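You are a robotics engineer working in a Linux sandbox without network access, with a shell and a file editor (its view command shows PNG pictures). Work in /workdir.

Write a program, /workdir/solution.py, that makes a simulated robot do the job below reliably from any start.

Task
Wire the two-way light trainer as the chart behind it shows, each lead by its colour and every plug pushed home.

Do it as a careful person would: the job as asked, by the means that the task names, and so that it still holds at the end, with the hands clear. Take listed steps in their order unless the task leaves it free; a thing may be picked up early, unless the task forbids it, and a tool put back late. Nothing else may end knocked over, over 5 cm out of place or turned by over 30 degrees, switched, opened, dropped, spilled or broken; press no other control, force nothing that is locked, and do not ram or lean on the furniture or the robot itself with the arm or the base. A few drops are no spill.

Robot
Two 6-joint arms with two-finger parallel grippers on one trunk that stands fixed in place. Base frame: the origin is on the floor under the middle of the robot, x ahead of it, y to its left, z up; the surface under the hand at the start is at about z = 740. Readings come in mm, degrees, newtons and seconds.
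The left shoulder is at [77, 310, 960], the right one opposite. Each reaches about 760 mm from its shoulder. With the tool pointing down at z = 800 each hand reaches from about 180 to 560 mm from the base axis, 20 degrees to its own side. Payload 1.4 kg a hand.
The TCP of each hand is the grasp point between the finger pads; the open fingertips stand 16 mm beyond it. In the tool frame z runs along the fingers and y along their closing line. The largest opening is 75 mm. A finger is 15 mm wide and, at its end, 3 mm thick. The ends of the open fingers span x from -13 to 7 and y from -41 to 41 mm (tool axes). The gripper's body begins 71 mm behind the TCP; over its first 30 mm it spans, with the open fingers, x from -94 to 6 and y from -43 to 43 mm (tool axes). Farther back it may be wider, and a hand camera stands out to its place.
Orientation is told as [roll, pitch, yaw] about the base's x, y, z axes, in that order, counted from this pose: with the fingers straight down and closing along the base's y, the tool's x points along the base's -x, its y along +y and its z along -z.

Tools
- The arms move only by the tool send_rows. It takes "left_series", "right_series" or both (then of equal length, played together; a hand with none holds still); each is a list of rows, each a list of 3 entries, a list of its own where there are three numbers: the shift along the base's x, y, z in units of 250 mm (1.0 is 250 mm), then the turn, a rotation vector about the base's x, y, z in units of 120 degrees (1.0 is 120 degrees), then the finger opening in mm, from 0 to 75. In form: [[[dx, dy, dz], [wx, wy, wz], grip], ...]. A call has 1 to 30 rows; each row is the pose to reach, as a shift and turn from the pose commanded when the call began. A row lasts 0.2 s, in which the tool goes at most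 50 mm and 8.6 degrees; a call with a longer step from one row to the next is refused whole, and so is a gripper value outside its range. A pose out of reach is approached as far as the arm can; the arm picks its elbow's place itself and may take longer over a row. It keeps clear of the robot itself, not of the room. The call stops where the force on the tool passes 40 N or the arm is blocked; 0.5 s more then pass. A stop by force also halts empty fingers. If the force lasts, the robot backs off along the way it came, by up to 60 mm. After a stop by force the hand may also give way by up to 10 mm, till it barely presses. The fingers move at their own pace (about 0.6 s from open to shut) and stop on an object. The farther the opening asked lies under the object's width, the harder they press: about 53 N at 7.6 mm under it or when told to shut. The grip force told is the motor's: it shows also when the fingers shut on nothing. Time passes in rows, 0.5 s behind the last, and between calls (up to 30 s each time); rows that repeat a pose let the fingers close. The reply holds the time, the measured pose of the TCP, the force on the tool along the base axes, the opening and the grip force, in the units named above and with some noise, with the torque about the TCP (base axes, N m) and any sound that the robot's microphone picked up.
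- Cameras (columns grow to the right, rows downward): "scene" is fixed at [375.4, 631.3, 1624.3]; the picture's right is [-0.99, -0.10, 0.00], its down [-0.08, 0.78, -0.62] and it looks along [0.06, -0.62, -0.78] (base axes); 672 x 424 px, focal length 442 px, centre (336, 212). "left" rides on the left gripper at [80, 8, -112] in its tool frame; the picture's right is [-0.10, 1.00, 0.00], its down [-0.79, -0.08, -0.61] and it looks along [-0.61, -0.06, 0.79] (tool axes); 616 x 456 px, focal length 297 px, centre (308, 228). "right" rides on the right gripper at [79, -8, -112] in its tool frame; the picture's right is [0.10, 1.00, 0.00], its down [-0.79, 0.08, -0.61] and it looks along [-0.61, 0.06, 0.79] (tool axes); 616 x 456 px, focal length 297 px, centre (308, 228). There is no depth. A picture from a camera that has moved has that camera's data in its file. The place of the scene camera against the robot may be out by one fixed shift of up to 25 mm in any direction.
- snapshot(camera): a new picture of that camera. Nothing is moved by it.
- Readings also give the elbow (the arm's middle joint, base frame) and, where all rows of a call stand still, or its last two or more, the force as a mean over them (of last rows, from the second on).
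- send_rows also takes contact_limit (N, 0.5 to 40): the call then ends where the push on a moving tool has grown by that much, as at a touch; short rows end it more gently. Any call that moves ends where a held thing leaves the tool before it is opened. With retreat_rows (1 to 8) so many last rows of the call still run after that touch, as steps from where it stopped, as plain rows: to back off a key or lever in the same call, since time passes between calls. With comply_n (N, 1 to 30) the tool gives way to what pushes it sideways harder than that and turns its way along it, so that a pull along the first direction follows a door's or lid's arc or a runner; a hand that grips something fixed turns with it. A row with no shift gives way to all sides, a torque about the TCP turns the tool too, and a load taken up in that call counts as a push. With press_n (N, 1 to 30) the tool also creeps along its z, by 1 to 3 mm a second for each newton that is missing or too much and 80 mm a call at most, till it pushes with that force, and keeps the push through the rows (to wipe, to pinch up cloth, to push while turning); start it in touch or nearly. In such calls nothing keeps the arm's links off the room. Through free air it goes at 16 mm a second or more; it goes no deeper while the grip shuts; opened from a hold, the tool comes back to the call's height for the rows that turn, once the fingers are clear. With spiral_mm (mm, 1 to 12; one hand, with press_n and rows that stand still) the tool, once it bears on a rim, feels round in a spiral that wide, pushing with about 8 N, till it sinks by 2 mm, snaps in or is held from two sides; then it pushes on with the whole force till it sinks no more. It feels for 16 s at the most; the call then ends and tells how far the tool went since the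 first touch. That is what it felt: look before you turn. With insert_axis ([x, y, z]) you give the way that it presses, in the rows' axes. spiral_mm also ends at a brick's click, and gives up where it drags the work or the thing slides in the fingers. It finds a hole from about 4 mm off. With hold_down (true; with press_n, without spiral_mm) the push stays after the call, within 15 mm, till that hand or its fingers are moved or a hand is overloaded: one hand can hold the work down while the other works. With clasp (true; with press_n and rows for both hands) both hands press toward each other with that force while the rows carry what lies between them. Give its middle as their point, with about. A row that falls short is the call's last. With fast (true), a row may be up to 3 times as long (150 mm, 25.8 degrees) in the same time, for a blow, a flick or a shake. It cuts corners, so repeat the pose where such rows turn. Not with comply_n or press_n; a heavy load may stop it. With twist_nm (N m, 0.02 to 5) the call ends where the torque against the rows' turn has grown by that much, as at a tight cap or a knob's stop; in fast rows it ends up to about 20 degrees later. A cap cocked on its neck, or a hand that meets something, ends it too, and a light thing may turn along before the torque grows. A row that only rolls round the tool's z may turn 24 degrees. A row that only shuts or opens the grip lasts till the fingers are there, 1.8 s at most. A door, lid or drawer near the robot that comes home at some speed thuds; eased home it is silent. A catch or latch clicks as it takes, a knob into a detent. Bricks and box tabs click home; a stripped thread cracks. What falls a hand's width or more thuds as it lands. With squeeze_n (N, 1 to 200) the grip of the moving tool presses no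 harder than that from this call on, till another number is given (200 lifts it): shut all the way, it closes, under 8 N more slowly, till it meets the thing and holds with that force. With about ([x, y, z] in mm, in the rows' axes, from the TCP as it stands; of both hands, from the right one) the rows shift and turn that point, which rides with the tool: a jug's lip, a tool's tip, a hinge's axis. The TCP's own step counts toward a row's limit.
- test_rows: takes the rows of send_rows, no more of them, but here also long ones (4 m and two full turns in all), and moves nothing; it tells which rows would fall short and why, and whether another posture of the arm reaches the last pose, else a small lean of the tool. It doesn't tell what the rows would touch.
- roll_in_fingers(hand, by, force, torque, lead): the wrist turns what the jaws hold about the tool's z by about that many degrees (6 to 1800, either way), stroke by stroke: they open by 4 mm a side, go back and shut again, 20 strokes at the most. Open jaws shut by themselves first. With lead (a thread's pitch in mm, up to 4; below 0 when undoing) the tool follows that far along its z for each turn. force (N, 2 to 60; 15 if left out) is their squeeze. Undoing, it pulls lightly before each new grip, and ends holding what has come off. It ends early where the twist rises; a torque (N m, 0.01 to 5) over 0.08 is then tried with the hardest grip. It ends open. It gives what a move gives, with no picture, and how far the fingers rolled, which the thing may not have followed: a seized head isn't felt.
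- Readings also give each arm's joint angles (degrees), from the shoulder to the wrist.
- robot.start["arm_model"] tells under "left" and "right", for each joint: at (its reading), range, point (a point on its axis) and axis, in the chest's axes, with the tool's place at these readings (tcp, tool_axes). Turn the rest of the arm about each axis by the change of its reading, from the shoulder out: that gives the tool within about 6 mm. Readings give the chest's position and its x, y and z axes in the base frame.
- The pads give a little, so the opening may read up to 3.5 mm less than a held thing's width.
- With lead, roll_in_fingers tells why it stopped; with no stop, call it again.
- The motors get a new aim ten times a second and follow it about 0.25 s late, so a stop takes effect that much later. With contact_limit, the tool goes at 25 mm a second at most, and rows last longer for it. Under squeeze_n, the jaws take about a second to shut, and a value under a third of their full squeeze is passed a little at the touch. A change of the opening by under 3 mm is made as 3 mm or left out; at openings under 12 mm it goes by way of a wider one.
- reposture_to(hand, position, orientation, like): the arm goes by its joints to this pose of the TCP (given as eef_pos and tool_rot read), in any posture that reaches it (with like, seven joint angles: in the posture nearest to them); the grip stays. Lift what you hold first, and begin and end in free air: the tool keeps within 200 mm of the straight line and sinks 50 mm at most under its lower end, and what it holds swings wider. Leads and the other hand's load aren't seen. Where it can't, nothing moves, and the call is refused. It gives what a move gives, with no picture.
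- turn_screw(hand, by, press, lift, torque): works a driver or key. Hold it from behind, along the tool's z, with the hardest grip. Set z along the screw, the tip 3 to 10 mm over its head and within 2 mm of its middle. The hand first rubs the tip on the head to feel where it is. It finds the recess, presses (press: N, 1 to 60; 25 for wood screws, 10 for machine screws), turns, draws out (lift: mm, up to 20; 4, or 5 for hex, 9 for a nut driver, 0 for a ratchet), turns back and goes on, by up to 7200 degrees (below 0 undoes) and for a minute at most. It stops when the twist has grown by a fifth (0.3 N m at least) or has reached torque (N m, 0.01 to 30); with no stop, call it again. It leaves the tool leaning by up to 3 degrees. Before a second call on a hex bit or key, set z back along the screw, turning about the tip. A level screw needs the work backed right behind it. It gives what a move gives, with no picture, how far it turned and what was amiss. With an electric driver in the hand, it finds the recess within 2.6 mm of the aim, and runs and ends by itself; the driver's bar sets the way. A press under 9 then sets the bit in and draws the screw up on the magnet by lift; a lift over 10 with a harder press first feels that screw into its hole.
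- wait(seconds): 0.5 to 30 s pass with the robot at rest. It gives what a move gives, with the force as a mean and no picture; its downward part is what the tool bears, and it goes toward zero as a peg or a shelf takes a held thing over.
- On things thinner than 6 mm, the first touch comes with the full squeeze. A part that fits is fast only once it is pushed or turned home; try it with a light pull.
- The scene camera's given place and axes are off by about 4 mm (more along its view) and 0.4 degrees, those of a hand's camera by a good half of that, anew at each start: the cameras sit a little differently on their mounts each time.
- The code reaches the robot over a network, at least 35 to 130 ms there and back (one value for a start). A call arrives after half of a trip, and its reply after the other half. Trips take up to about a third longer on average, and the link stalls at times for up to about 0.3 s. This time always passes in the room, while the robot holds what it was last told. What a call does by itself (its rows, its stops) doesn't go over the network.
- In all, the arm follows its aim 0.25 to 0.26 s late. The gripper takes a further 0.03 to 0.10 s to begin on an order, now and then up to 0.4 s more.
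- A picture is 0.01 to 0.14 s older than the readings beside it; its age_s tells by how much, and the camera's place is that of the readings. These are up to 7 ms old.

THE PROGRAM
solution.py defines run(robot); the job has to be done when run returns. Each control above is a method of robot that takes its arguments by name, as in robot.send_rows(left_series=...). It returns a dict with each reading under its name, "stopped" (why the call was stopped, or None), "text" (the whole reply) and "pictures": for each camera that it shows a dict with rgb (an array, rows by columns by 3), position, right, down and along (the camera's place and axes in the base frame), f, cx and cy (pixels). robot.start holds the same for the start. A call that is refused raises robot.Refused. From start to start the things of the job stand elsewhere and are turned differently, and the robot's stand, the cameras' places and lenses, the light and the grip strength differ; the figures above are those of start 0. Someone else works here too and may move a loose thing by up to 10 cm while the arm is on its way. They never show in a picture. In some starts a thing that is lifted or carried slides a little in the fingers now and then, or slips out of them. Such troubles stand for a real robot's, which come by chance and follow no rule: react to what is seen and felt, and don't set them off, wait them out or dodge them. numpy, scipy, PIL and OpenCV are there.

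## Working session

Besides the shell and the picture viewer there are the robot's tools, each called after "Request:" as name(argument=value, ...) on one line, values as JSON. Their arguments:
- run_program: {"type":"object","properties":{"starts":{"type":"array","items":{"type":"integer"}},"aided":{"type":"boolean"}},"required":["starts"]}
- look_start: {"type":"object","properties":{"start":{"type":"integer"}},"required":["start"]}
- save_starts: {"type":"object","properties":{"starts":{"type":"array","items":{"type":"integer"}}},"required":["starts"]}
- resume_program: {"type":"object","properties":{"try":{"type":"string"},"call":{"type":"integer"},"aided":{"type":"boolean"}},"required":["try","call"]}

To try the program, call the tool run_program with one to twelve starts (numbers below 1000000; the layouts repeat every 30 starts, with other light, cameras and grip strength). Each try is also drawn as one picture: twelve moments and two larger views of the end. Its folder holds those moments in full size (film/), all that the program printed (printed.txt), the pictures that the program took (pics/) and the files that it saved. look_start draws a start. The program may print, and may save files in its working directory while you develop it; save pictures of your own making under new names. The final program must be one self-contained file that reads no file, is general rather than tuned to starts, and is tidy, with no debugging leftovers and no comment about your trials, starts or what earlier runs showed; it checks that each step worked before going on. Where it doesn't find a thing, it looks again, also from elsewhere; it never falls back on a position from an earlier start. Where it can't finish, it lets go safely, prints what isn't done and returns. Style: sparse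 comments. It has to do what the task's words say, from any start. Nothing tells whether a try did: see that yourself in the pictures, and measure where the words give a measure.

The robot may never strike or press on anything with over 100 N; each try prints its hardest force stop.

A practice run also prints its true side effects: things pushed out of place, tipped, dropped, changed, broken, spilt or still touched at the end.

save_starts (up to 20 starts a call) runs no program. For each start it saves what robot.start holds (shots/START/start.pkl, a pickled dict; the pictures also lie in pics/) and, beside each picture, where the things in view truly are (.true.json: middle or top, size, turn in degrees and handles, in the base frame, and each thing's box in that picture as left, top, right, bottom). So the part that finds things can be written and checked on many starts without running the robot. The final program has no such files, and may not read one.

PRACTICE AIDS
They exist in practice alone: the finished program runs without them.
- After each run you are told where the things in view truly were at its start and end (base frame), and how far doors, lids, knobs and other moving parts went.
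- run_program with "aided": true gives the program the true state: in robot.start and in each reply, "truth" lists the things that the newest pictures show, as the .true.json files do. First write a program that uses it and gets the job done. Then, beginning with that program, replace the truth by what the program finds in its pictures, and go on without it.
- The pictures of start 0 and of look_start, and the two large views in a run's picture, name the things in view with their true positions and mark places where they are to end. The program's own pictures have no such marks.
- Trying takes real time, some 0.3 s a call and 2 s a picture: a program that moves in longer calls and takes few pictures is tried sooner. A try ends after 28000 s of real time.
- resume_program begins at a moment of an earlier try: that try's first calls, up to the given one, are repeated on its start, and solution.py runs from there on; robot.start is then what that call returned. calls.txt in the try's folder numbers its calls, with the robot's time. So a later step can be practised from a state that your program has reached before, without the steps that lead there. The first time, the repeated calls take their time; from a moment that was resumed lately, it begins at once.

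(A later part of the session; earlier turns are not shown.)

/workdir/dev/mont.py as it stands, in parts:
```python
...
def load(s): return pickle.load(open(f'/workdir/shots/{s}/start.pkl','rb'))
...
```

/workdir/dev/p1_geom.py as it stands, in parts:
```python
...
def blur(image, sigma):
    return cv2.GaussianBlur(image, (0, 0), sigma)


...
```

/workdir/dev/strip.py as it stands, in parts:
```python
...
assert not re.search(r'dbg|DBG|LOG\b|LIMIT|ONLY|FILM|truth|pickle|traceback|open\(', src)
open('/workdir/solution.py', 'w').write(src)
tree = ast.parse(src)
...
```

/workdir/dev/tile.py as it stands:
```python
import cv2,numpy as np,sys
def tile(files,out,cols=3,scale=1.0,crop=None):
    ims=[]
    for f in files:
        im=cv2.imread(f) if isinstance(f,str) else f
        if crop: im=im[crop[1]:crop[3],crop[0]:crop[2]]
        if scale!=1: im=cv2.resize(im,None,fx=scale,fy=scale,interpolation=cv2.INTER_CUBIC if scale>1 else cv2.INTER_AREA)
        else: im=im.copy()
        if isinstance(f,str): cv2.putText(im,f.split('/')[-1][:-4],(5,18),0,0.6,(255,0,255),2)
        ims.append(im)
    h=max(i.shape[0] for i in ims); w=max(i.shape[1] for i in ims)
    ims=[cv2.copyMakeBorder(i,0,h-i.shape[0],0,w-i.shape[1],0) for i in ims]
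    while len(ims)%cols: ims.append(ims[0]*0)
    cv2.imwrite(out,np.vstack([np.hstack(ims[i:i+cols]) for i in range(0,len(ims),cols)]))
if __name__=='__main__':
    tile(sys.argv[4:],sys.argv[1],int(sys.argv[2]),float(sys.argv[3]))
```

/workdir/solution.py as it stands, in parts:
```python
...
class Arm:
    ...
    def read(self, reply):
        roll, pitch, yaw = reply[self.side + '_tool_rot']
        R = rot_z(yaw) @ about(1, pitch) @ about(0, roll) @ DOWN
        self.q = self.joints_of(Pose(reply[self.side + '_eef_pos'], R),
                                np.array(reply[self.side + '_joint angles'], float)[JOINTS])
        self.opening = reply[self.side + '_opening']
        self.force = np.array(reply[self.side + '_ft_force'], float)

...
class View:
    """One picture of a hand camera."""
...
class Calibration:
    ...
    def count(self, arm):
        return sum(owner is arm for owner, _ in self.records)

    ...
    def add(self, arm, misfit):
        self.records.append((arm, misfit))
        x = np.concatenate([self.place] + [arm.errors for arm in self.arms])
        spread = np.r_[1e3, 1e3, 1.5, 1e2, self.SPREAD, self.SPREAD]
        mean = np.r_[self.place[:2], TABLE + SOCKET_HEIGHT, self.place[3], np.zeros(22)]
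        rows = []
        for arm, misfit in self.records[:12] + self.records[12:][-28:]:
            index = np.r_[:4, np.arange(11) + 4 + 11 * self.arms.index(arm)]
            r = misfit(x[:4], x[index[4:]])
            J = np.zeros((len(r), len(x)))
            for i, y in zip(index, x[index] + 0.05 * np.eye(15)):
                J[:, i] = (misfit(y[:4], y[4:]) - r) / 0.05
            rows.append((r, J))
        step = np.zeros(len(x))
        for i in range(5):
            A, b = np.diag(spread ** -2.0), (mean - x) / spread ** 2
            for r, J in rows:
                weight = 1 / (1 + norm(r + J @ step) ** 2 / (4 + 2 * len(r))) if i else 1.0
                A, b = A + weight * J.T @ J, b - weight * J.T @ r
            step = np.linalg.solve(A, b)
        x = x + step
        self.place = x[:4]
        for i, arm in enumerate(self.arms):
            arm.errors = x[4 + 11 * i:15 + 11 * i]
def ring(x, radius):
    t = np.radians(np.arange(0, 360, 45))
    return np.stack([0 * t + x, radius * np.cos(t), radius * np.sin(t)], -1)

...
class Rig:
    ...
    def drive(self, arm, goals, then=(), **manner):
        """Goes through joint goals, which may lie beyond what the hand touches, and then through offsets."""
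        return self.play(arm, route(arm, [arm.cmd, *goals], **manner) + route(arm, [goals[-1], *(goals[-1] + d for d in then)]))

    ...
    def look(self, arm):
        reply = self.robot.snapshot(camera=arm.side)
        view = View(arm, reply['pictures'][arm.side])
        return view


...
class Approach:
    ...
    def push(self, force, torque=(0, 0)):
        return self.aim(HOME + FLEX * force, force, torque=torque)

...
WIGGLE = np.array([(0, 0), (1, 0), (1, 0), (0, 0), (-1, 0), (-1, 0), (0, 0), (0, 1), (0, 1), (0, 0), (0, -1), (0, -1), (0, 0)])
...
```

```bash
cd /workdir && sed -n 1481,1950p solution.py
```

```text
                return choice
        return None

    def grasp(self, plan, locate, shut):
        """Shuts the fingers on a thing on the table, after a last look from close by; returns where along it they are."""
        arm, target = plan.arm, plan.target
        grasp = target.inv() @ plan.tool
        self.planner.failures.append(plan)
        self.travel(arm, arm.over(plan.tool, plan.tool.p[2] + 70))
        for _ in range(3):
            self.move(arm, arm.solve((target @ grasp).moved([0, 0, 26])), step=25)
            target = locate(self.scan(arm), target)
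            if target is None:
                raise Setback('the lead is not where it was')
            gap = self.set_down(arm, target @ grasp)
            if gap > 6.5:
                raise Setback('the fingers stand on something')
            # Where the table is lower than expected, the thing lies further off than it seemed.
            along = target.inv()(arm.tool()([2, 0, 16]) + 1.2 * min(gap, 2) * direction(hand_angles(arm.tool().R)[0]))[0]
            if gap < 3:
                self.calibration.add_touch(arm)
            if gap > -2.5:
                break
        self.planner.table.age()
        self.set_grip(arm, shut)
        self.check_held(arm)
        return along

    def set_down(self, arm, tool):
        """Lowers the fingertips gently onto the table; returns how far above it they seem to be."""
        high, low = arm.solve(tool.moved([0, 0, 22])), arm.solve(tool)
        lag = self.creep(arm, high, low, 2.5)
        if self.drive(arm, [low + lag + (high - low) * height / 22 for height in (16, 10, 5, 0, -5, -9)]):
            raise Setback('the hand met something on its way down')
        gap = arm.tool()(fingertips(arm.opening))[:, 2].min() - TABLE
        if arm.force[2] > 9.5:
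            self.drive(arm, [arm.q + arm.give(arm.q, np.array([0, 0, -5.0]), FINGER_APEX)])
        return gap

    def pick(self, colour, plan):
        """Grips a lying plug; returns the tool's pose in the plug's frame."""
        def locate(scan, near):
            for plug in scan.plugs(colour, near.p, 36):
                x, y, _ = plug.pose.p + 2 * direction(heading(near.p - scan.camera.pose.p))
                turn = wrap(plug.pose.yaw - near.yaw)
                if norm(plug.pose.p - near.p) < 17 and abs(turn) < 48:
                    # A plug that is propped up by its cord seems to turn with the view.
                    return lying(x, y, near.yaw + (turn if abs(turn) < 20 else turn / 2.5))
            return None

        arm = plan.arm
        arm.grip, arm.load = OPEN + 0.15 * abs(plan.skew), 9.5
        along = self.grasp(plan, locate, 0)
        self.forget(colour, plan.target)
        return grasp_poses(plan.turn, plan.tilt, 0, along, SHUT)

    def tug(self, colour, tug):
        """Draws a plug into the open by its cord."""
        arm = tug.arm
        arm.grip, arm.load = PINCH + tug.skew ** 2 / 250, 0.45
        self.grasp(tug, lambda scan, near: scan.cord(colour, near), 1)
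        if arm.opening > 6.5:
            raise Setback('there is more than the cord between the fingers')
        self.known[colour].insert(0, Plug(0.7, tug.spot, 0))
        slackened = tug.goal.moved(10 * direction(heading(tug.target.p - tug.goal.p)))
        self.tow(arm, *[arm.solve(pose) for pose in (arm.tool().moved([0, 0, 25]), tug.goal.moved([0, 0, 25]), slackened)])
        self.let_go(arm)

    def shed(self, arm, side):
        """Swings the held plug's nose aside and down, so that a cord slips off its pin."""
        swung = arm.tool() @ Pose(np.tile([0, 0, -25], (4, 1)), rot_z(side * np.array([105, 85, 65, 45])))
        free = np.flatnonzero(self.planner.table_cost(arm, swung) < 25)
        if free.size:
            self.tow(arm, arm.solve(swung[free[0]]), arm.cmd)

    def lift(self, plan, hold, colour, anchor):
        """Raises a gripped plug a little and checks how it sits in the fingers."""
        arm, tool = plan.arm, plan.arm.tool()
        self.tow(arm, arm.near(tool.p + [0, 0, 45] + 10 * self.slack(tool, anchor), *hand_angles(tool.R)))
        if arm.opening > 12.8:
            raise Setback('the grip is not clean')
        if backwards(hold):
            return hold
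        pin = (self.trainer.inv() @ plan.target)(corners(np.arange(12, 32), (-2, 0, 2), (0,)))
        if any(self.wired(other) and self.planner.table.at(other, pin[None]).max() > 0.6 for other in LONG):
            self.shed(arm, 1)
        for side in (-1, 1, None):
            view = self.look(arm)
            covers = {other: cover(view, other, hold) for other in strangers(colour)}
            if side is None or not 0.07 < max(covers.values()) < 0.25:
                break
            self.shed(arm, side)
        # As a last resort, the cord of a finished lead may ride along between the fingers.
        strays = [other for other in covers if covers[other] > 0.07]
        if strays and (len(self.planner.failures) < 4 or not all(map(self.wired, strays))):
            raise Setback('another cord is between the fingers')
        return fit_hold(view, colour, hold)

    def slack(self, tool, anchor):
        """The way in which a lead with one plug in its socket slackens."""
        if anchor is None:
            return np.zeros(3)
        return direction(heading(self.trainer(cord_root(anchor)) - tool.p))

    def staging(self, goal):
        """The pose in the lane from which a held plug is lowered to a goal."""
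        x, y, _ = self.local(goal)
        return Pose(np.r_[self.trainer([min(x, LANE + 20), y, 0])[:2], CARRY], goal.R)

    def carry(self, arm, goal, anchor):
        """Brings the held plug round the trainer's corner and along its front, to above a pose."""
        tool, last = arm.tool(), self.staging(goal)
        here = self.trainer.inv()(tool.p + 20 * self.slack(tool, anchor))[:2]
        stops = [self.trainer([x, y, 0]) for x, y in [here, *round_the_corner(*here)]]
        if norm((last.p - stops[-1])[:2]) > 150:
            stops.append(0.4 * stops[-1] + 0.6 * last.p)
        yaw, tilt, _ = hand_angles(tool.R)
        self.tow(arm, *[arm.near(np.r_[stop[:2], CARRY], yaw, tilt) for stop in stops], arm.over(last, CARRY))

    def between(self, arm, a, b):
        """Joint goals along the straight way from one pose to another."""
        first, turn = hand_angles(a.R), wrap(hand_angles(b.R) - hand_angles(a.R))
        return [arm.near(a.p + (b.p - a.p) * s, *(first + turn * s)) for s in (1 / 3, 2 / 3, 1)]

    def fly(self, arm, hold, goal, colour, socket, start=None):
        """Carries a lead through the air, and lays its dangling plug in the open on the way down to a goal."""
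        cost, spot, rest = self.planner.landing(arm, hold, colour, self.local(goal)[1], sum(CHART[colour]) - socket)
        if cost > 500:
            return self.carry(arm, goal, None)
        here, pin, onward = self.local(arm.tool()), spot([PIN, 0, 0]), -spot.R[:, 0]
        x, y, _ = next((plug([PIN, 0, 0]) for plug in self.plugs(colour, 0.3) if norm(plug.p - here) < 130), here)
        ups = self.between(arm, arm.tool(), aloft(arm, hold, colour, self.trainer([start or max(x, LANE + 15), y, 0])))
        self.tow(arm, *ups)
        across = [aloft(arm, hold, colour, point) for point in
                  [self.trainer([*stop, 0]) for stop in round_the_corner(x, y)[-1:]] + [pin - 25 * onward]]
        down = [aloft(arm, hold, colour, pin + ahead * onward, -ahead) for ahead in (-25, 25, 80)]
        for poses in (across, down):
            self.move(arm, *evenly([arm.cmd] + [arm.over(pose, pose.p[2]) for pose in poses]))
            self.check_held(arm)
        self.known[colour] = [Plug(0.7, rest, 0)]
        # A long cord is paid out along the lane, past the goal and back.
        last, spare = self.staging(goal), (CORD_LENGTH[colour] - 300) / 2
        beyond = last.moved(spare * self.trainer.R @ [0.2, np.sign(onward @ self.trainer.R[:, 1]), 0.7])
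        self.tow(arm, *self.between(arm, down[-1], beyond), *[arm.over(last, CARRY)] * (spare > 0))

    def bring(self, arm, hold, goal, colour, socket, anchor):
        if anchor is None and colour in SHORT:
            self.fly(arm, hold, goal, colour, socket)
        else:
            self.carry(arm, goal, anchor)

    def lay_down(self, arm, hold, colour, socket, anchor, nearby=False):
        spot = self.planner.resting_place(arm, hold, colour, socket, anchor, nearby)
        tool = spot @ hold
        if not nearby:
            self.bring(arm, hold, tool, colour, socket, anchor)
        elif norm((tool.p - arm.tool().p)[:2]) < 100 and self.local(arm.tool())[0] < -50:
            self.tow(arm, arm.over(tool, max(arm.tool().p[2], tool.p[2] + 40)))
        else:
            self.carry(arm, tool, anchor)
        self.tow(arm, arm.solve(tool.moved([0, 0, 35])))
        self.set_down(arm, tool)
        self.known[colour].insert(0, Plug(1.0, arm.tool() @ hold.inv(), 0))
        self.let_go(arm)

    def let_go(self, arm):
        self.set_grip(arm, 25)
        self.move(arm, *self.rise(arm, arm.tool().p[2] + 70), step=20)

    def insert(self, way, colour):
        """Starts the held plug in its socket, trying round about where the pin meets the rim."""
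        arm, above = way.arm, way.tool(-30, (0, 35))
        self.tow(arm, arm.over(above, above.p[2]), way.aim(-STANDOFF - 10))
        for offsets in PECKS:
            self.move(arm, way.aim(-STANDOFF), step=6)
            self.check_held(arm)
            view = self.look(arm)
            way.hold = fit_hold(view, colour, way.hold)
            plug = self.trainer.inv() @ arm.tool() @ way.hold.inv()
            way.frame = self.sight(view, [plug(solid) for solid in SEATED_SOLIDS]) or self.trainer
            for i, offset in enumerate(offsets):
                depth = self.peck(way, offset)
                if depth is None:
                    return
                if i == 0:
                    # Where the pin met the rim tells how far along the camera's line of sight the plug sits.
                    way.hold = Pose(np.clip(depth, -6, 6) * np.array([1, 0, -0.55])) @ way.hold
        raise Setback('the pin does not find the socket')

    def peck(self, way, offset):
        """Tries the pin once; returns None if it has gone in, or else the depth at which it was stopped."""
        arm, self.snapped = way.arm, False
        lag = self.creep(arm, way.aim(-9, 0, offset), way.aim(4, 0, offset), 1.2)
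        goals = [way.aim(depth, 0, offset) for depth in (-6, -3, 0, 3, 6, 9)] + [way.aim(10, 2, offset)]
        stopped = self.drive(arm, goals + lag)
        met = way.tip()[0]
        stopped = stopped or self.drive(arm, [way.aim(met + 7, force) + lag for force in (7, 11, 11)], step=25)
        tried = way.tip()[0]
        self.check_held(arm)
        if self.snapped or not stopped and (tried - met > 4.4 or tried > 10):
            return None
        self.drive(arm, [way.aim(0), way.aim(-STANDOFF - 4)], step=20)
        return tried - 3.7

    def shove(self, way, least=0):
        """Pushes ever harder, rocking the plug, till it snaps in; then eases off and returns its depth."""
        arm, most = way.arm, way.most_force()

        def rock(force, torque):
            stopped = self.drive(arm, [way.push(min(force, most), twist) for twist in torque * WIGGLE], step=25)
            return stopped

        stopped, force = None, 17
        for force, torque in () if self.snapped else ((17, 0.3), (22, 0.5), (27, 0.5)):
            stopped = rock(force, torque)
            if stopped or self.snapped or force > most:
                break
        snapped = self.snapped
        if snapped:
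            self.latched.add(way.socket)
            if not stopped:
                rock(max(force + 2, 24), 0.4)
        depth = 2.5 + (HOME if snapped else np.clip(way.tip()[0] - FLEX * norm(arm.force), least, HOME))
        self.drive(arm, [way.aim(depth + 2, min(5, norm(arm.force))), way.aim(depth)], DITHER, step=25)
        return self.shove(way) if self.snapped and not snapped else way.tip()[0]

    def press(self, way):
        """Pushes a started plug home and lets go of it; one that does not snap in is noted as loose."""
        arm, depth = way.arm, self.shove(way)
        if not self.snapped and depth < 7:
            self.drive(arm, [way.aim(-5), way.aim(-STANDOFF - 4)], step=15)
            raise Setback('the plug has not gone in')
        self.seated[way.socket], self.pushes[way.socket] = colour_of(way.socket), 0
        if not self.snapped:
            self.loose[way.socket] = np.clip(depth - 2, 9, LATCH)
        self.let_go(arm)

    def approach(self, arm, hold, socket, start=-STANDOFF - 6, margin=0):
        """The best approach to a socket from a depth on, and its cost."""
        for cost, roll in sorted(zip(self.planner.socket_cost(arm, hold[None], socket, start, margin)[:, 0], ROLLS)):
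            way = Approach(arm, self.trainer, hold, socket, roll)
            if np.isfinite(cost) and all(self.reaches(arm, way.tool(start, (y, -2))) for y in (-3, 3)):
                return way, cost
        return None, np.inf

    def vacate(self, socket):
        del self.seated[socket]
        self.loose.pop(socket, None)
        self.latched.discard(socket)

    def take_hold(self, socket, depth, lean):
        """Grips a plug that is in its socket, with the hand leaning as nearly as it can by that much."""
        tilts, alongs = np.transpose([(46, -2), (38, -3), (30, -5), (26, -7), (22, -9), (16, -11)])
        holds = grasp_poses(0, tilts, 0, alongs, SHUT).moved([0, 0, -1.5])
        options = [(cost + abs(tilt - lean), way) for arm in self.planner.arms for i, tilt in enumerate(tilts)
                   for way, cost in [self.approach(arm, holds[i], socket, 4 if lean > 30 else -STANDOFF, -2)] if way]
        if not options:
            raise Setback('no arm reaches the socket')
        _, way = sorted(options, key=lambda option: option[0])[self.pushes[socket] % min(3, len(options))]
        arm = way.arm
        self.pushes[socket] += 1
        arm.grip, arm.load = OPEN, 9.5
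        self.travel(arm, way.aim(depth, offset=way.above(30)))
        view = self.look(arm)
        way.frame = self.sight(view) or self.trainer
        goals = [way.aim(depth, offset=way.above(height)) for height in (22, 16, 10, 5, 0)]
        self.go(arm, goals[1:] + self.creep(arm, goals[0], goals[-1], 2.5))
        self.set_grip(arm, 0)
        if not self.holding(arm):
            if self.pushes[socket] > 5 or not shows(view, way.frame, at_socket(socket, depth), colour_of(socket)):
                self.vacate(socket)
            raise Setback('the plug was not gripped')
        self.loose.pop(socket, None)
        return way

    def press_again(self, socket):
        """Pushes a loose plug on, with the hand leaning far for a harder push."""
        depth = self.loose[socket]
        way, self.snapped = self.take_hold(socket, depth, 46), False
        self.shove(way, min(depth + 1, HOME))
        self.let_go(way.arm)
        if depth <= LATCH and socket not in self.latched:
            self.review(socket // 3)

    def pull(self, way):
        """Pulls ever harder, rocking the plug, till it comes out."""
        arm = way.arm
        for force in np.linspace(8, way.most_force(), 7):
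            stopped = self.drive(arm, [way.aim(HOME - FLEX * force, -force, (0, force / 2), twist) for twist in 0.3 * WIGGLE], step=25)
            self.check_held(arm)
            if way.tip()[0] < -FLEX * force - 4:
                self.vacate(way.socket)
                return self.move(arm, *self.rise(arm, CARRY))
            if stopped:
                break
        self.drive(arm, [way.aim(HOME)], DITHER, step=25)
        raise Setback('the plug does not come out')

    def replug(self, socket):
        """Pulls a plug out: to lay it down, which frees a cord from under it, or to fetch its lost twin into the open."""
        colour, self.pushes[socket] = colour_of(socket), 0
        self.inspect(self.trainer([-90, SOCKET_Y[socket], 0]))
        way = self.take_hold(socket, self.loose.get(socket, HOME), 26)
        self.pull(way)
        self.planner.failures.clear()
        arm, hold, goal, anchor = way.arm, way.hold, way.tool(-STANDOFF), self.anchor(colour)
        try:
            if anchor is not None:
                self.shed(arm, 1)
                return self.lay_down(arm, hold, colour, socket, anchor)
            with contextlib.suppress(Setback):
                self.fly(arm, hold, goal, colour, socket, TABLE_EDGE - 5)
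            self.check_held(arm)
            self.carry(arm, goal, None)
            self.insert(way, colour)
            self.press(way)
        except Setback:
            if self.holding(arm):
                self.lay_down(arm, hold, colour, socket, anchor, nearby=True)
            raise

    def plug_in(self, colour, plan, socket, anchor):
        """Picks a plug up and puts it in its socket, or where it can be taken to there."""
        arm, hold = plan.arm, self.pick(colour, plan)
        try:
            hold = self.lift(plan, hold, colour, anchor)
            way, cost = self.approach(arm, hold, socket)
            if plan.turn or not way or not plan.direct and cost >= RELAY:
                return self.lay_down(arm, hold, colour, socket, anchor)
            self.bring(arm, hold, way.tool(-STANDOFF), colour, socket, anchor)
            self.insert(way, colour)
            self.press(way)
        except Setback:
            if self.holding(arm):
                self.lay_down(arm, hold, colour, socket, anchor, nearby=True)
            raise
        self.planner.failures.clear()

    def advance(self, colour):
        """Takes one step towards seating a plug of a lead."""
        anchor = self.anchor(colour)
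        if anchor is not None and len(self.planner.failures) > 5:
            return self.replug(anchor)
        if anchor is None and colour in SHORT and self.seated:
            middle = np.mean([SOCKET_Y[socket] for socket in CHART[colour]])
            points = self.trainer([[-90, middle + y, 0] for y in (-150, 150)])
            for point in sorted(points, key=lambda point: norm(point - self.busy.tool().p)):
                self.inspect(point)
        choice = self.find(colour, anchor)
        plan, doubt = (choice.plan, choice.doubt) if choice else (Plan(np.inf, np.inf), 0)
        if plan.risk + doubt > 32 + 12 * sum(isinstance(failed, Tug) for failed in self.planner.failures):
            socket = choice.socket if choice else next(socket for socket in CHART[colour] if socket != anchor)
            tug = self.planner.tug(colour, socket, anchor, choice.plug.pose if choice and choice.plug.score > 0.4 else None)
            if tug.arm and tug.cost < min(plan.cost + doubt + 4, 500 if anchor is None else 85):
                return self.tug(colour, tug)
        if not plan.arm and anchor is not None:
            return self.replug(anchor)
        if not plan.arm:
            raise Lost('no plug within reach was found')
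        self.plug_in(colour, plan, choice.socket, anchor)
        if colour in LONG and anchor is None:
            self.inspect(self.trainer([-85, 330 * np.sign(SOCKET_Y[choice.socket]), 0]), SHORT)
            self.note_crossings()

    def recover(self, arm):
        """Lets go of what is held, from low over the table where that is free, and draws the hand up."""
        tool = arm.tool()
        x, y, _ = self.local(tool)
        if self.holding(arm) and tool.p[2] > TABLE + 35 and (-170 < x < -55 or x > -170 and abs(y) > 310):
            self.drive(arm, [arm.over(tool, TABLE + 28)], step=15)
        if arm.grip < 25:
            self.set_grip(arm, 25)
        self.drive(arm, self.rise(arm, TRANSIT) or [arm.cmd], step=20)
        if norm(arm.force) < 5:
            arm.allow_for_lag()

    def attempt(self, step, *arguments):
        """Returns False where trying again at once is of no use."""
        try:
            step(*arguments)
        except Exception as setback:
            with contextlib.suppress(Setback, self.robot.Refused):
                self.recover(self.busy or self.arms[0])
            return not isinstance(setback, Lost)
        return True

    def review(self, group):
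        """Measures how deep the three plugs of a group sit, and notes those that are not home."""
        sockets = range(3 * group, 3 * group + 3)
        for x, z, tilt in ((-35, 88, 22), (-25, 100, 14)):
            tool = self.trainer @ Pose([x, SOCKET_Y[sockets[1]], z], hand_rotation(0, tilt))
            arm = max(self.planner.arms, key=lambda a: min(a.leeway(tool), 15) + (a is self.busy))
            arm.grip = 75
            self.travel(arm, arm.near(tool.p, *hand_angles(tool.R)))
            view = self.look(arm)
            frame = self.sight(view)
            if frame:
                for socket in set(sockets) & set(self.seated):
                    gap = plug_gap(view, frame, at_socket(socket, HOME), colour_of(socket))
                    self.loose.pop(socket, None)
                    if gap > 0.65:
                        self.loose[socket] = HOME - gap
                return

    def note_crossings(self):
        """Notes the short leads that cross a long one, and those that it could tip over the table's edge."""
        table = self.planner.table
        for short in SHORT:
            for path, long in itertools.product([table.course(short, plug) for plug in self.plugs(short, 0.35)], LONG):
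                if table.touches(path, long):
                    self.crossings.add((short, long))
                    if len(path) > 25 and path[:, 0].min() < TABLE_EDGE + 38 and table.at(long, path[None]).max() < 0.3:
                        self.perched.add(short)

    def urgency(self, colour):
        """Long leads come early, as others would cover their plugs, but not so that they drag a loose lead along."""
        begun = self.anchor(colour) is not None
        crossed = any(colour in pair and not any(map(self.wired, pair)) for pair in self.crossings)
        if colour in SHORT:
            rank = -1 if begun else 0 if colour in self.perched else 3 if crossed else 5
            return rank, abs(sum(SOCKET_Y[socket] for socket in CHART[colour]))
        x, y, _ = np.transpose([plug.p for plug in self.plugs(colour)] or [(0, 600, 0)])
        return 1 if not begun and (crossed or x.max() < -32) else 4 if crossed else 2, np.abs(y).min()

    def missing(self):
        return [socket for socket in range(12) if socket not in self.seated or socket in self.loose]

    def firm_up(self):
        """Presses loose plugs again. One that stays out comes out with its like beside it, as they may pinch one cord."""
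        for _ in range(3):
            unlatched = [socket for socket, depth in self.loose.items() if depth <= LATCH and socket not in self.latched]
            jammed = [socket for socket in unlatched if self.pushes[socket] >= 2]
            for socket in unlatched:
                if any(abs(socket - other) <= 2 for other in jammed):
                    self.attempt(self.replug, socket)
            for socket in list(self.loose):
                if socket in self.loose:
                    self.attempt(self.press_again, socket)

    def connect(self):
        self.planner.failures.clear()
        tries = dict.fromkeys(CHART, 9)
        while waiting := [colour for colour in CHART if tries[colour] and not self.wired(colour)]:
            colour = min(waiting, key=self.urgency)
            tries[colour] = tries[colour] - 1 if self.attempt(self.advance, colour) else 0
            self.firm_up()

    def wire(self):
        for _ in range(7):
            if not self.surveyed and not self.attempt(self.survey):
                return
            if self.surveyed:
                self.firm_up()
                self.connect()
                for group in range(4):
                    self.attempt(self.review, group)
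                if not self.missing():
                    return


def run(robot):
    job = Job(robot)
    job.wire()
    for arm in job.arms:
        job.attempt(job.park, arm)
    missing = [f'{colour} to socket {socket + 1}' for colour in CHART for socket in CHART[colour] if socket in job.missing()]
    print('Not done: ' + ', '.join(missing) if missing else 'All plugs are home.')
```

```bash
cd /workdir/dev && cat strip.py; cat > polish.py <<'E'
s = open('/workdir/solution.py').read()
def rep(a, b):
    global s
    assert s.count(a) == 1, a
    s = s.replace(a, b)
rep("""        view = View(arm, reply['pictures'][arm.side])
        return view
""", """        return View(arm, reply['pictures'][arm.side])
""")
rep("""            stopped = self.drive(arm, [way.push(min(force, most), twist) for twist in torque * WIGGLE], step=25)
            return stopped
""", """            return self.drive(arm, [way.push(min(force, most), twist) for twist in torque * WIGGLE], step=25)
""")
rep("""15 + 11 * i]
def ring""", """15 + 11 * i]


def ring""")
open('/workdir/solution.py', 'w').write(s)
E
python3 strip.py && python3 polish.py && python3 -m py_compile ../solution.py && grep -n "print\|open(\|DBG\|log(" ../solution.py | grep -v "np.log"; (python3 -m pyflakes ../solution.py; python3 -m pycodestyle --max-line-length=145 ../solution.py) 2>&1 | head; ls /workdir/shots | head -50 | tr '\n' ' '; ls /workdir/shots/3 /workdir/shots/3/pics; python3 -c "
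import json,glob
f=glob.glob('/workdir/shots/3/pics/*scene*.true.json')[0]
d=json.load(open(f))
print(json.dumps(d)[:2500])"; cat t_end.py
```

```text
"""Builds the final solution.py: no debug lines; lists unused names."""
import ast, glob, re, collections
src = ''.join(open(f).read() for f in sorted(glob.glob('/workdir/dev/p[1-9]*_*.py')))
src = ''.join(l for l in src.splitlines(True) if not l.rstrip().endswith('#DBG'))
src = src.replace('self.plugs_in(scan, ', 'scan.plugs(')
src = re.sub(r'\n\n\n+(    \S)', r'\n\n\1', src)
src = re.sub(r'\n{4,}', '\n\n\n', src).rstrip() + '\n'
assert not re.search(r'dbg|DBG|LOG\b|LIMIT|ONLY|FILM|truth|pickle|traceback|open\(', src)
open('/workdir/solution.py', 'w').write(src)
tree = ast.parse(src)
loads = collections.Counter([n.id for n in ast.walk(tree) if isinstance(n, ast.Name) and isinstance(n.ctx, ast.Load)] + [n.attr for n in ast.walk(tree) if isinstance(n, ast.Attribute) and isinstance(n.ctx, ast.Load)])
for n in ast.walk(tree):
    if isinstance(n, (ast.FunctionDef, ast.ClassDef)) and not loads[n.name] and not n.name.startswith('__') and n.name != 'run': print('unused def', n.name)
    if isinstance(n, ast.Attribute) and isinstance(n.ctx, ast.Store) and not loads[n.attr]: print('unused attr', n.attr)
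    if isinstance(n, ast.FunctionDef):
        used = {m.id for m in ast.walk(n) if isinstance(m, ast.Name) and isinstance(m.ctx, ast.Load)}
        made = {m.id for m in ast.walk(n) if isinstance(m, ast.Name) and isinstance(m.ctx, ast.Store)} | {a.arg for a in n.args.args}
        if made - used - {'_', 'self'}: print('unused in', n.name, made - used - {'_', 'self'})
for n in tree.body:
    if isinstance(n, ast.Assign):
        for m in ast.walk(n.targets[0]):
            if isinstance(m, ast.Name) and not loads[m.id]: print('unused const', m.id)
import builtins
ns = {}; exec(compile(src, 'solution', 'exec'), ns)
stores = {n.id for n in ast.walk(tree) if isinstance(n, ast.Name) and isinstance(n.ctx, ast.Store)} | {n.arg for n in ast.walk(tree) if isinstance(n, ast.arg)} | {n.name for n in ast.walk(tree) if isinstance(n, (ast.FunctionDef, ast.ExceptHandler))}
print('undefined', {n.id for n in ast.walk(tree) if isinstance(n, ast.Name)} - stores - set(ns) - set(dir(builtins)))
print(len(src.splitlines()), 'lines; longest', max(map(len, src.splitlines())))
undefined set()
1947 lines; longest 141
439:    """Finds a camera's pose in the trainer frame by matching the printed front panel."""
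1130:        footprint = spots(corners(np.linspace(-20 - doubt, 26 + doubt, 18), np.linspace(-18 - doubt, 18 + doubt, 16), (0,)))
1131:        return self.taken(footprint, colour).mean(1)
1947:    print('Not done: ' + ', '.join(missing) if missing else 'All plugs are home.')
python3.13: No module named pyflakes
python3.13: No module named pycodestyle
0 1 10 11 12 13 14 15 16 17 18 19 2 20 21 22 23 24 25 26 27 28 29 3 30 31 32 33 34 35 36 37 38 39 4 5 6 7 8 9 /workdir/shots/3:
pics
start.pkl

/workdir/shots/3/pics:
000_left.json
000_left.png
000_left.true.json
000_right.json
000_right.png
000_right.true.json
000_scene.json
000_scene.png
000_scene.true.json
{"time_s": 0.0, "things": [{"name": "brown patch lead", "centre": [625.0, 293.0, 743.0], "corners": [[621.0, 353.0, 742.0], [592.0, 344.0, 742.0], [623.0, 217.0, 746.0], [667.0, 229.0, 746.0]], "top_z": 746.0, "box": [252, 161, 283, 173]}, {"name": "black patch lead", "centre": [577.0, -521.0, 743.0], "corners": [[568.0, -445.0, 746.0], [554.0, -576.0, 742.0], [584.0, -582.0, 742.0], [613.0, -453.0, 746.0]], "top_z": 746.0, "box": [528, 300, 620, 360]}, {"name": "black plug", "centre": [573.0, -416.0, 746.0], "size": [12.0, 12.0, 46.0], "yaw": -11.0, "tilt": 90, "foot_top_z": [740.0, 752.0], "box": [502, 293, 530, 312]}, {"name": "black plug", "centre": [618.0, -424.0, 746.0], "size": [12.0, 12.0, 46.0], "yaw": -11.0, "tilt": 90, "foot_top_z": [740.0, 752.0], "box": [521, 284, 548, 303]}, {"name": "grey patch lead", "centre": [530.0, 287.0, 744.0], "corners": [[541.0, 347.0, 742.0], [509.0, 345.0, 742.0], [512.0, 214.0, 746.0], [557.0, 213.0, 746.0]], "top_z": 746.0, "box": [224, 170, 271, 189]}, {"name": "grey plug", "centre": [558.0, 183.0, 746.0], "size": [12.0, 12.0, 46.0], "yaw": -178.0, "tilt": 90, "foot_top_z": [740.0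, 752.0]}, {"name": "grey plug", "centre": [514.0, 184.0, 746.0], "size": [12.0, 12.0, 46.0], "yaw": -177.0, "tilt": 90, "foot_top_z": [740.0, 752.0], "box": [255, 188, 272, 197]}, {"name": "orange patch lead", "centre": [497.0, -568.0, 743.0], "corners": [[481.0, -493.0, 746.0], [475.0, -619.0, 742.0], [509.0, -625.0, 742.0], [526.0, -497.0, 746.0]], "top_z": 746.0, "box": [528, 338, 631, 406]}, {"name": "orange plug", "centre": [483.0, -464.0, 746.0], "size": [12.0, 12.0, 46.0], "yaw": -4.0, "tilt": 90, "foot_top_z": [740.0, 752.0], "box": [497, 332, 530, 353]}, {"name": "orange plug", "centre": [529.0, -467.0, 746.0], "size": [12.0, 12.0, 46.0], "yaw": -4.0, "tilt": 90, "foot_top_z": [740.0, 752.0], "box": [515, 319, 548, 340]}, {"name": "blue patch lead", "centre": [376.0, -380.0, 742.0], "corners": [[365.0, -255.0, 746.0], [350.0, -484.0, 742.0], [381.0, -485.0, 742.0], [411.0, -259.0, 746.0]], "top_z": 746.0, "box": [354, 298, 485, 398]}, {"name": "blue plug", "centre": [368.0, -225.0, 746.0], "size": [12.0, 12.0, 46.0], "yaw": -5.0, "tilt": 90, "foot_top_z": [740.0, 752.0], "box": [334, 293, 356, 311]}, {"name": "blue plug", "centre": [414.0, -229.0, 746.0], "size": [12.0, 12.0, 46.0], "yaw": -5.0, "tilt": 90, "foot_top_z": [740.0, 752.0], "box": [355, 283, 377, 300]}, {"name": "green patch lead", "centre": [461.0, 247.0, 743.0],
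# t_end.py batch : the last look at the green plugs of each start (logging build)
from lib import *
ims=[]
for d in sorted(glob.glob('/workdir/runs/%s_*'%sys.argv[1])):
    r=Run(d.split('/')[-1])
    for s in (0,11):
        best=None
        for n,e in r.snaps.items():
            if e['by']=='review' and 'sight' in e and abs(e['sight'][0][1]-SOCKET_Y[s])<90: best=n
        v=r.view(best); cam=v.camera.seen_from(v.trainer).at(Pose(*r.snaps[best]['sight'][:2]))
        im,_=zoomed(v,cam,[-12,SOCKET_Y[s]*0.93,0],half=53,z=2); im=im[::-1,::-1].copy()
        cv2.putText(im,f"{d[-3:]} s{s}",(3,15),0,0.55,(255,0,255),2); ims.append(im)
tile(ims,'t.png',6,1.0)
```

```bash
cd /workdir/dev && python3 - <<'E'
import json,glob,cv2,numpy as np
from tile import tile
d=json.load(open('/workdir/shots/3/pics/000_scene.true.json'))
print([ (t['name'],t.get('centre'),t.get('size'),t.get('box')) for t in d['things'] if 'plug' not in t['name'] and 'lead' not in t['name']])
ims=[]
for s in range(30):
    im=cv2.imread(f'/workdir/shots/{s}/pics/000_scene.png')[...,::-1]
    ims.append(im[0:250,180:620].copy())
tile(ims[:6],'t.png',3,1.0)
E
ls /workdir/runs | tail -3; ls /workdir/runs/047_359 /workdir/runs/047_359/film; ls /workdir/runs/047_359/pics | head -8; ls /workdir/dev | tr '\n' ' '
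```

```text
[]
047_start333
047_start358
047_start359
a1.py a2.py a3.py a4.py a5.py a6.py a7.py a8.py a_fric.py an1.py an10.py an11.py an12.py an13.py an14.py an15.py an2.py an3.py an4.py an5.py an6.py an7.py an8.py an9.py base0.py cfg.sh depth.pkl ed.py face0.py foul.pkl geo1.pkl geo1.py geo2.pkl geo2.py kin.py lg.sh lib.py m0.png m1.png m2.png m3.png mk.sh mont.py old p1_geom.py p2_arm.py p3_face.py p4_plug.py p4b_hand.py p5_move.py p6_plan.py p7_job.py pecks.pkl polish.py res.sh sm.sh strip.py summ.py t.png t2.png t_17.py t_17b.py t_all.py t_body.py t_body2.py t_cal.py t_cover.py t_crop.py t_depth.py t_depth2.py t_dirt.py t_ease.py t_end.py t_film.py t_fold.py t_foul.py t_gap.py t_hand.py t_hi.py t_hist.py t_holdeval.py t_ik.py t_ins.py t_lay.py t_line.py t_map.py t_map2.py t_miss.py t_peck.py t_peck2.py t_pf.py t_pf2.py t_pf3.py t_pick.py t_pinch.py t_pitch.py t_plan.py t_plan2.py t_plan3.py t_plug.py t_press.py t_pv.py t_py.py t_reach.py t_seat.py t_shown.py t_sock.py t_top.py t_touch.py t_touch2.py t_touch3.py t_tr.py t_trace.py t_x.py t_yerr.py t_zerr.py tile.py trainers.pkl trainers2.pkl truth.py x1.py x2.py x3.py x4.py x5.py x6.py x7.py x_body.py x_creep.py x_fric.py x_res.py xhead.py zerr.pkl ls: cannot access '/workdir/runs/047_359': No such file or directory
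ls: cannot access '/workdir/runs/047_359/film': No such file or directory
ls: cannot access '/workdir/runs/047_359/pics': No such file or directory
```

View /workdir/dev/t.png

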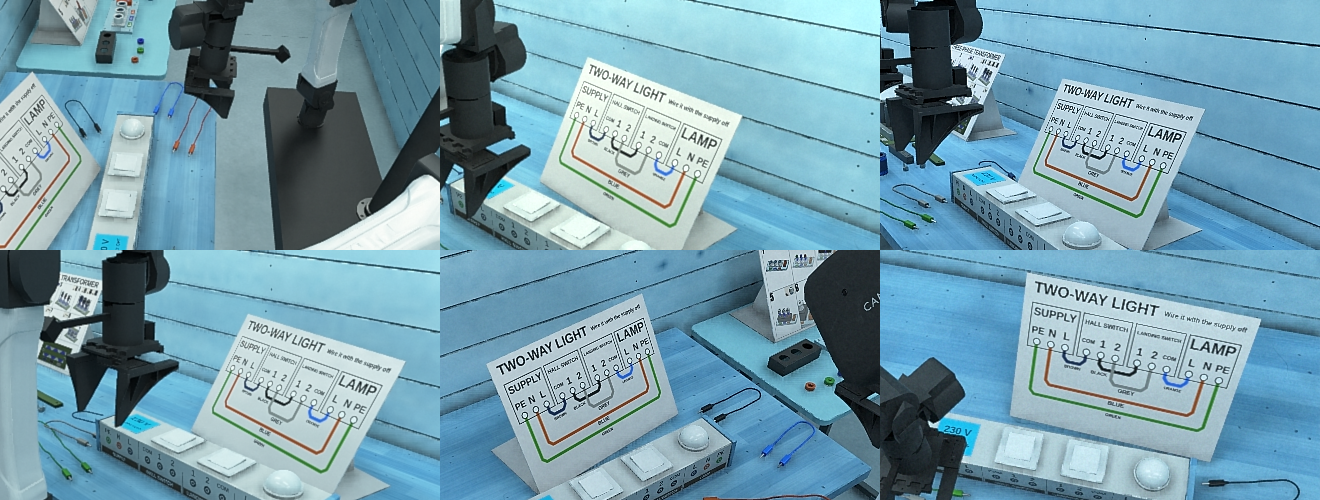

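```bash
cd /workdir/dev && python3 - <<'E'
import json,glob,cv2,numpy as np
from tile import tile
ims=[]
for s in range(6,30):
    im=cv2.imread(f'/workdir/shots/{s}/pics/000_scene.png')
    hsv=cv2.cvtColor(im,cv2.COLOR_BGR2HSV)
    g=((hsv[...,0]>45)&(hsv[...,0]<85)&(hsv[...,1]>110)&(hsv[...,2]>60)).astype(np.uint8)
    white=cv2.blur(((hsv[...,1]<60)&(hsv[...,2]>130)).astype(np.float32),(21,21))
    g=cv2.dilate(g*(white>0.4).astype(np.uint8),np.ones((5,5),np.uint8))
    n,l,st,c=cv2.connectedComponentsWithStats(g)
    x,y=(c[1+st[1:,4].argmax()] if n>1 else (336,212))
    ims.append(cv2.getRectSubPix(im,(230,190),(float(x),float(y)-35)))
tile(ims,'t.png',6,1.15)
E
ls /workdir/runs/047_start359 /workdir/runs/047_start359/film | tr '\n' ' '; ls /workdir/runs/047_start359/pics | tail -8; ls /workdir/runs/047_start359/pics | wc -l
```

```text
/workdir/runs/047_start359: calls.txt dbg.txt film film.png log.pkl pics printed.txt solution.py  /workdir/runs/047_start359/film: 00_0s.png 01_35s.png 02_75s.png 03_114s.png 04_164s.png 05_232s.png 06_322s.png 07_446s.png 08_612s.png 09_717s.png 10_844s.png 11_961s.png 639_left.json
639_left.png
641_left.json
641_left.png
643_left.json
643_left.png
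646_right.json
646_right.png
192
```

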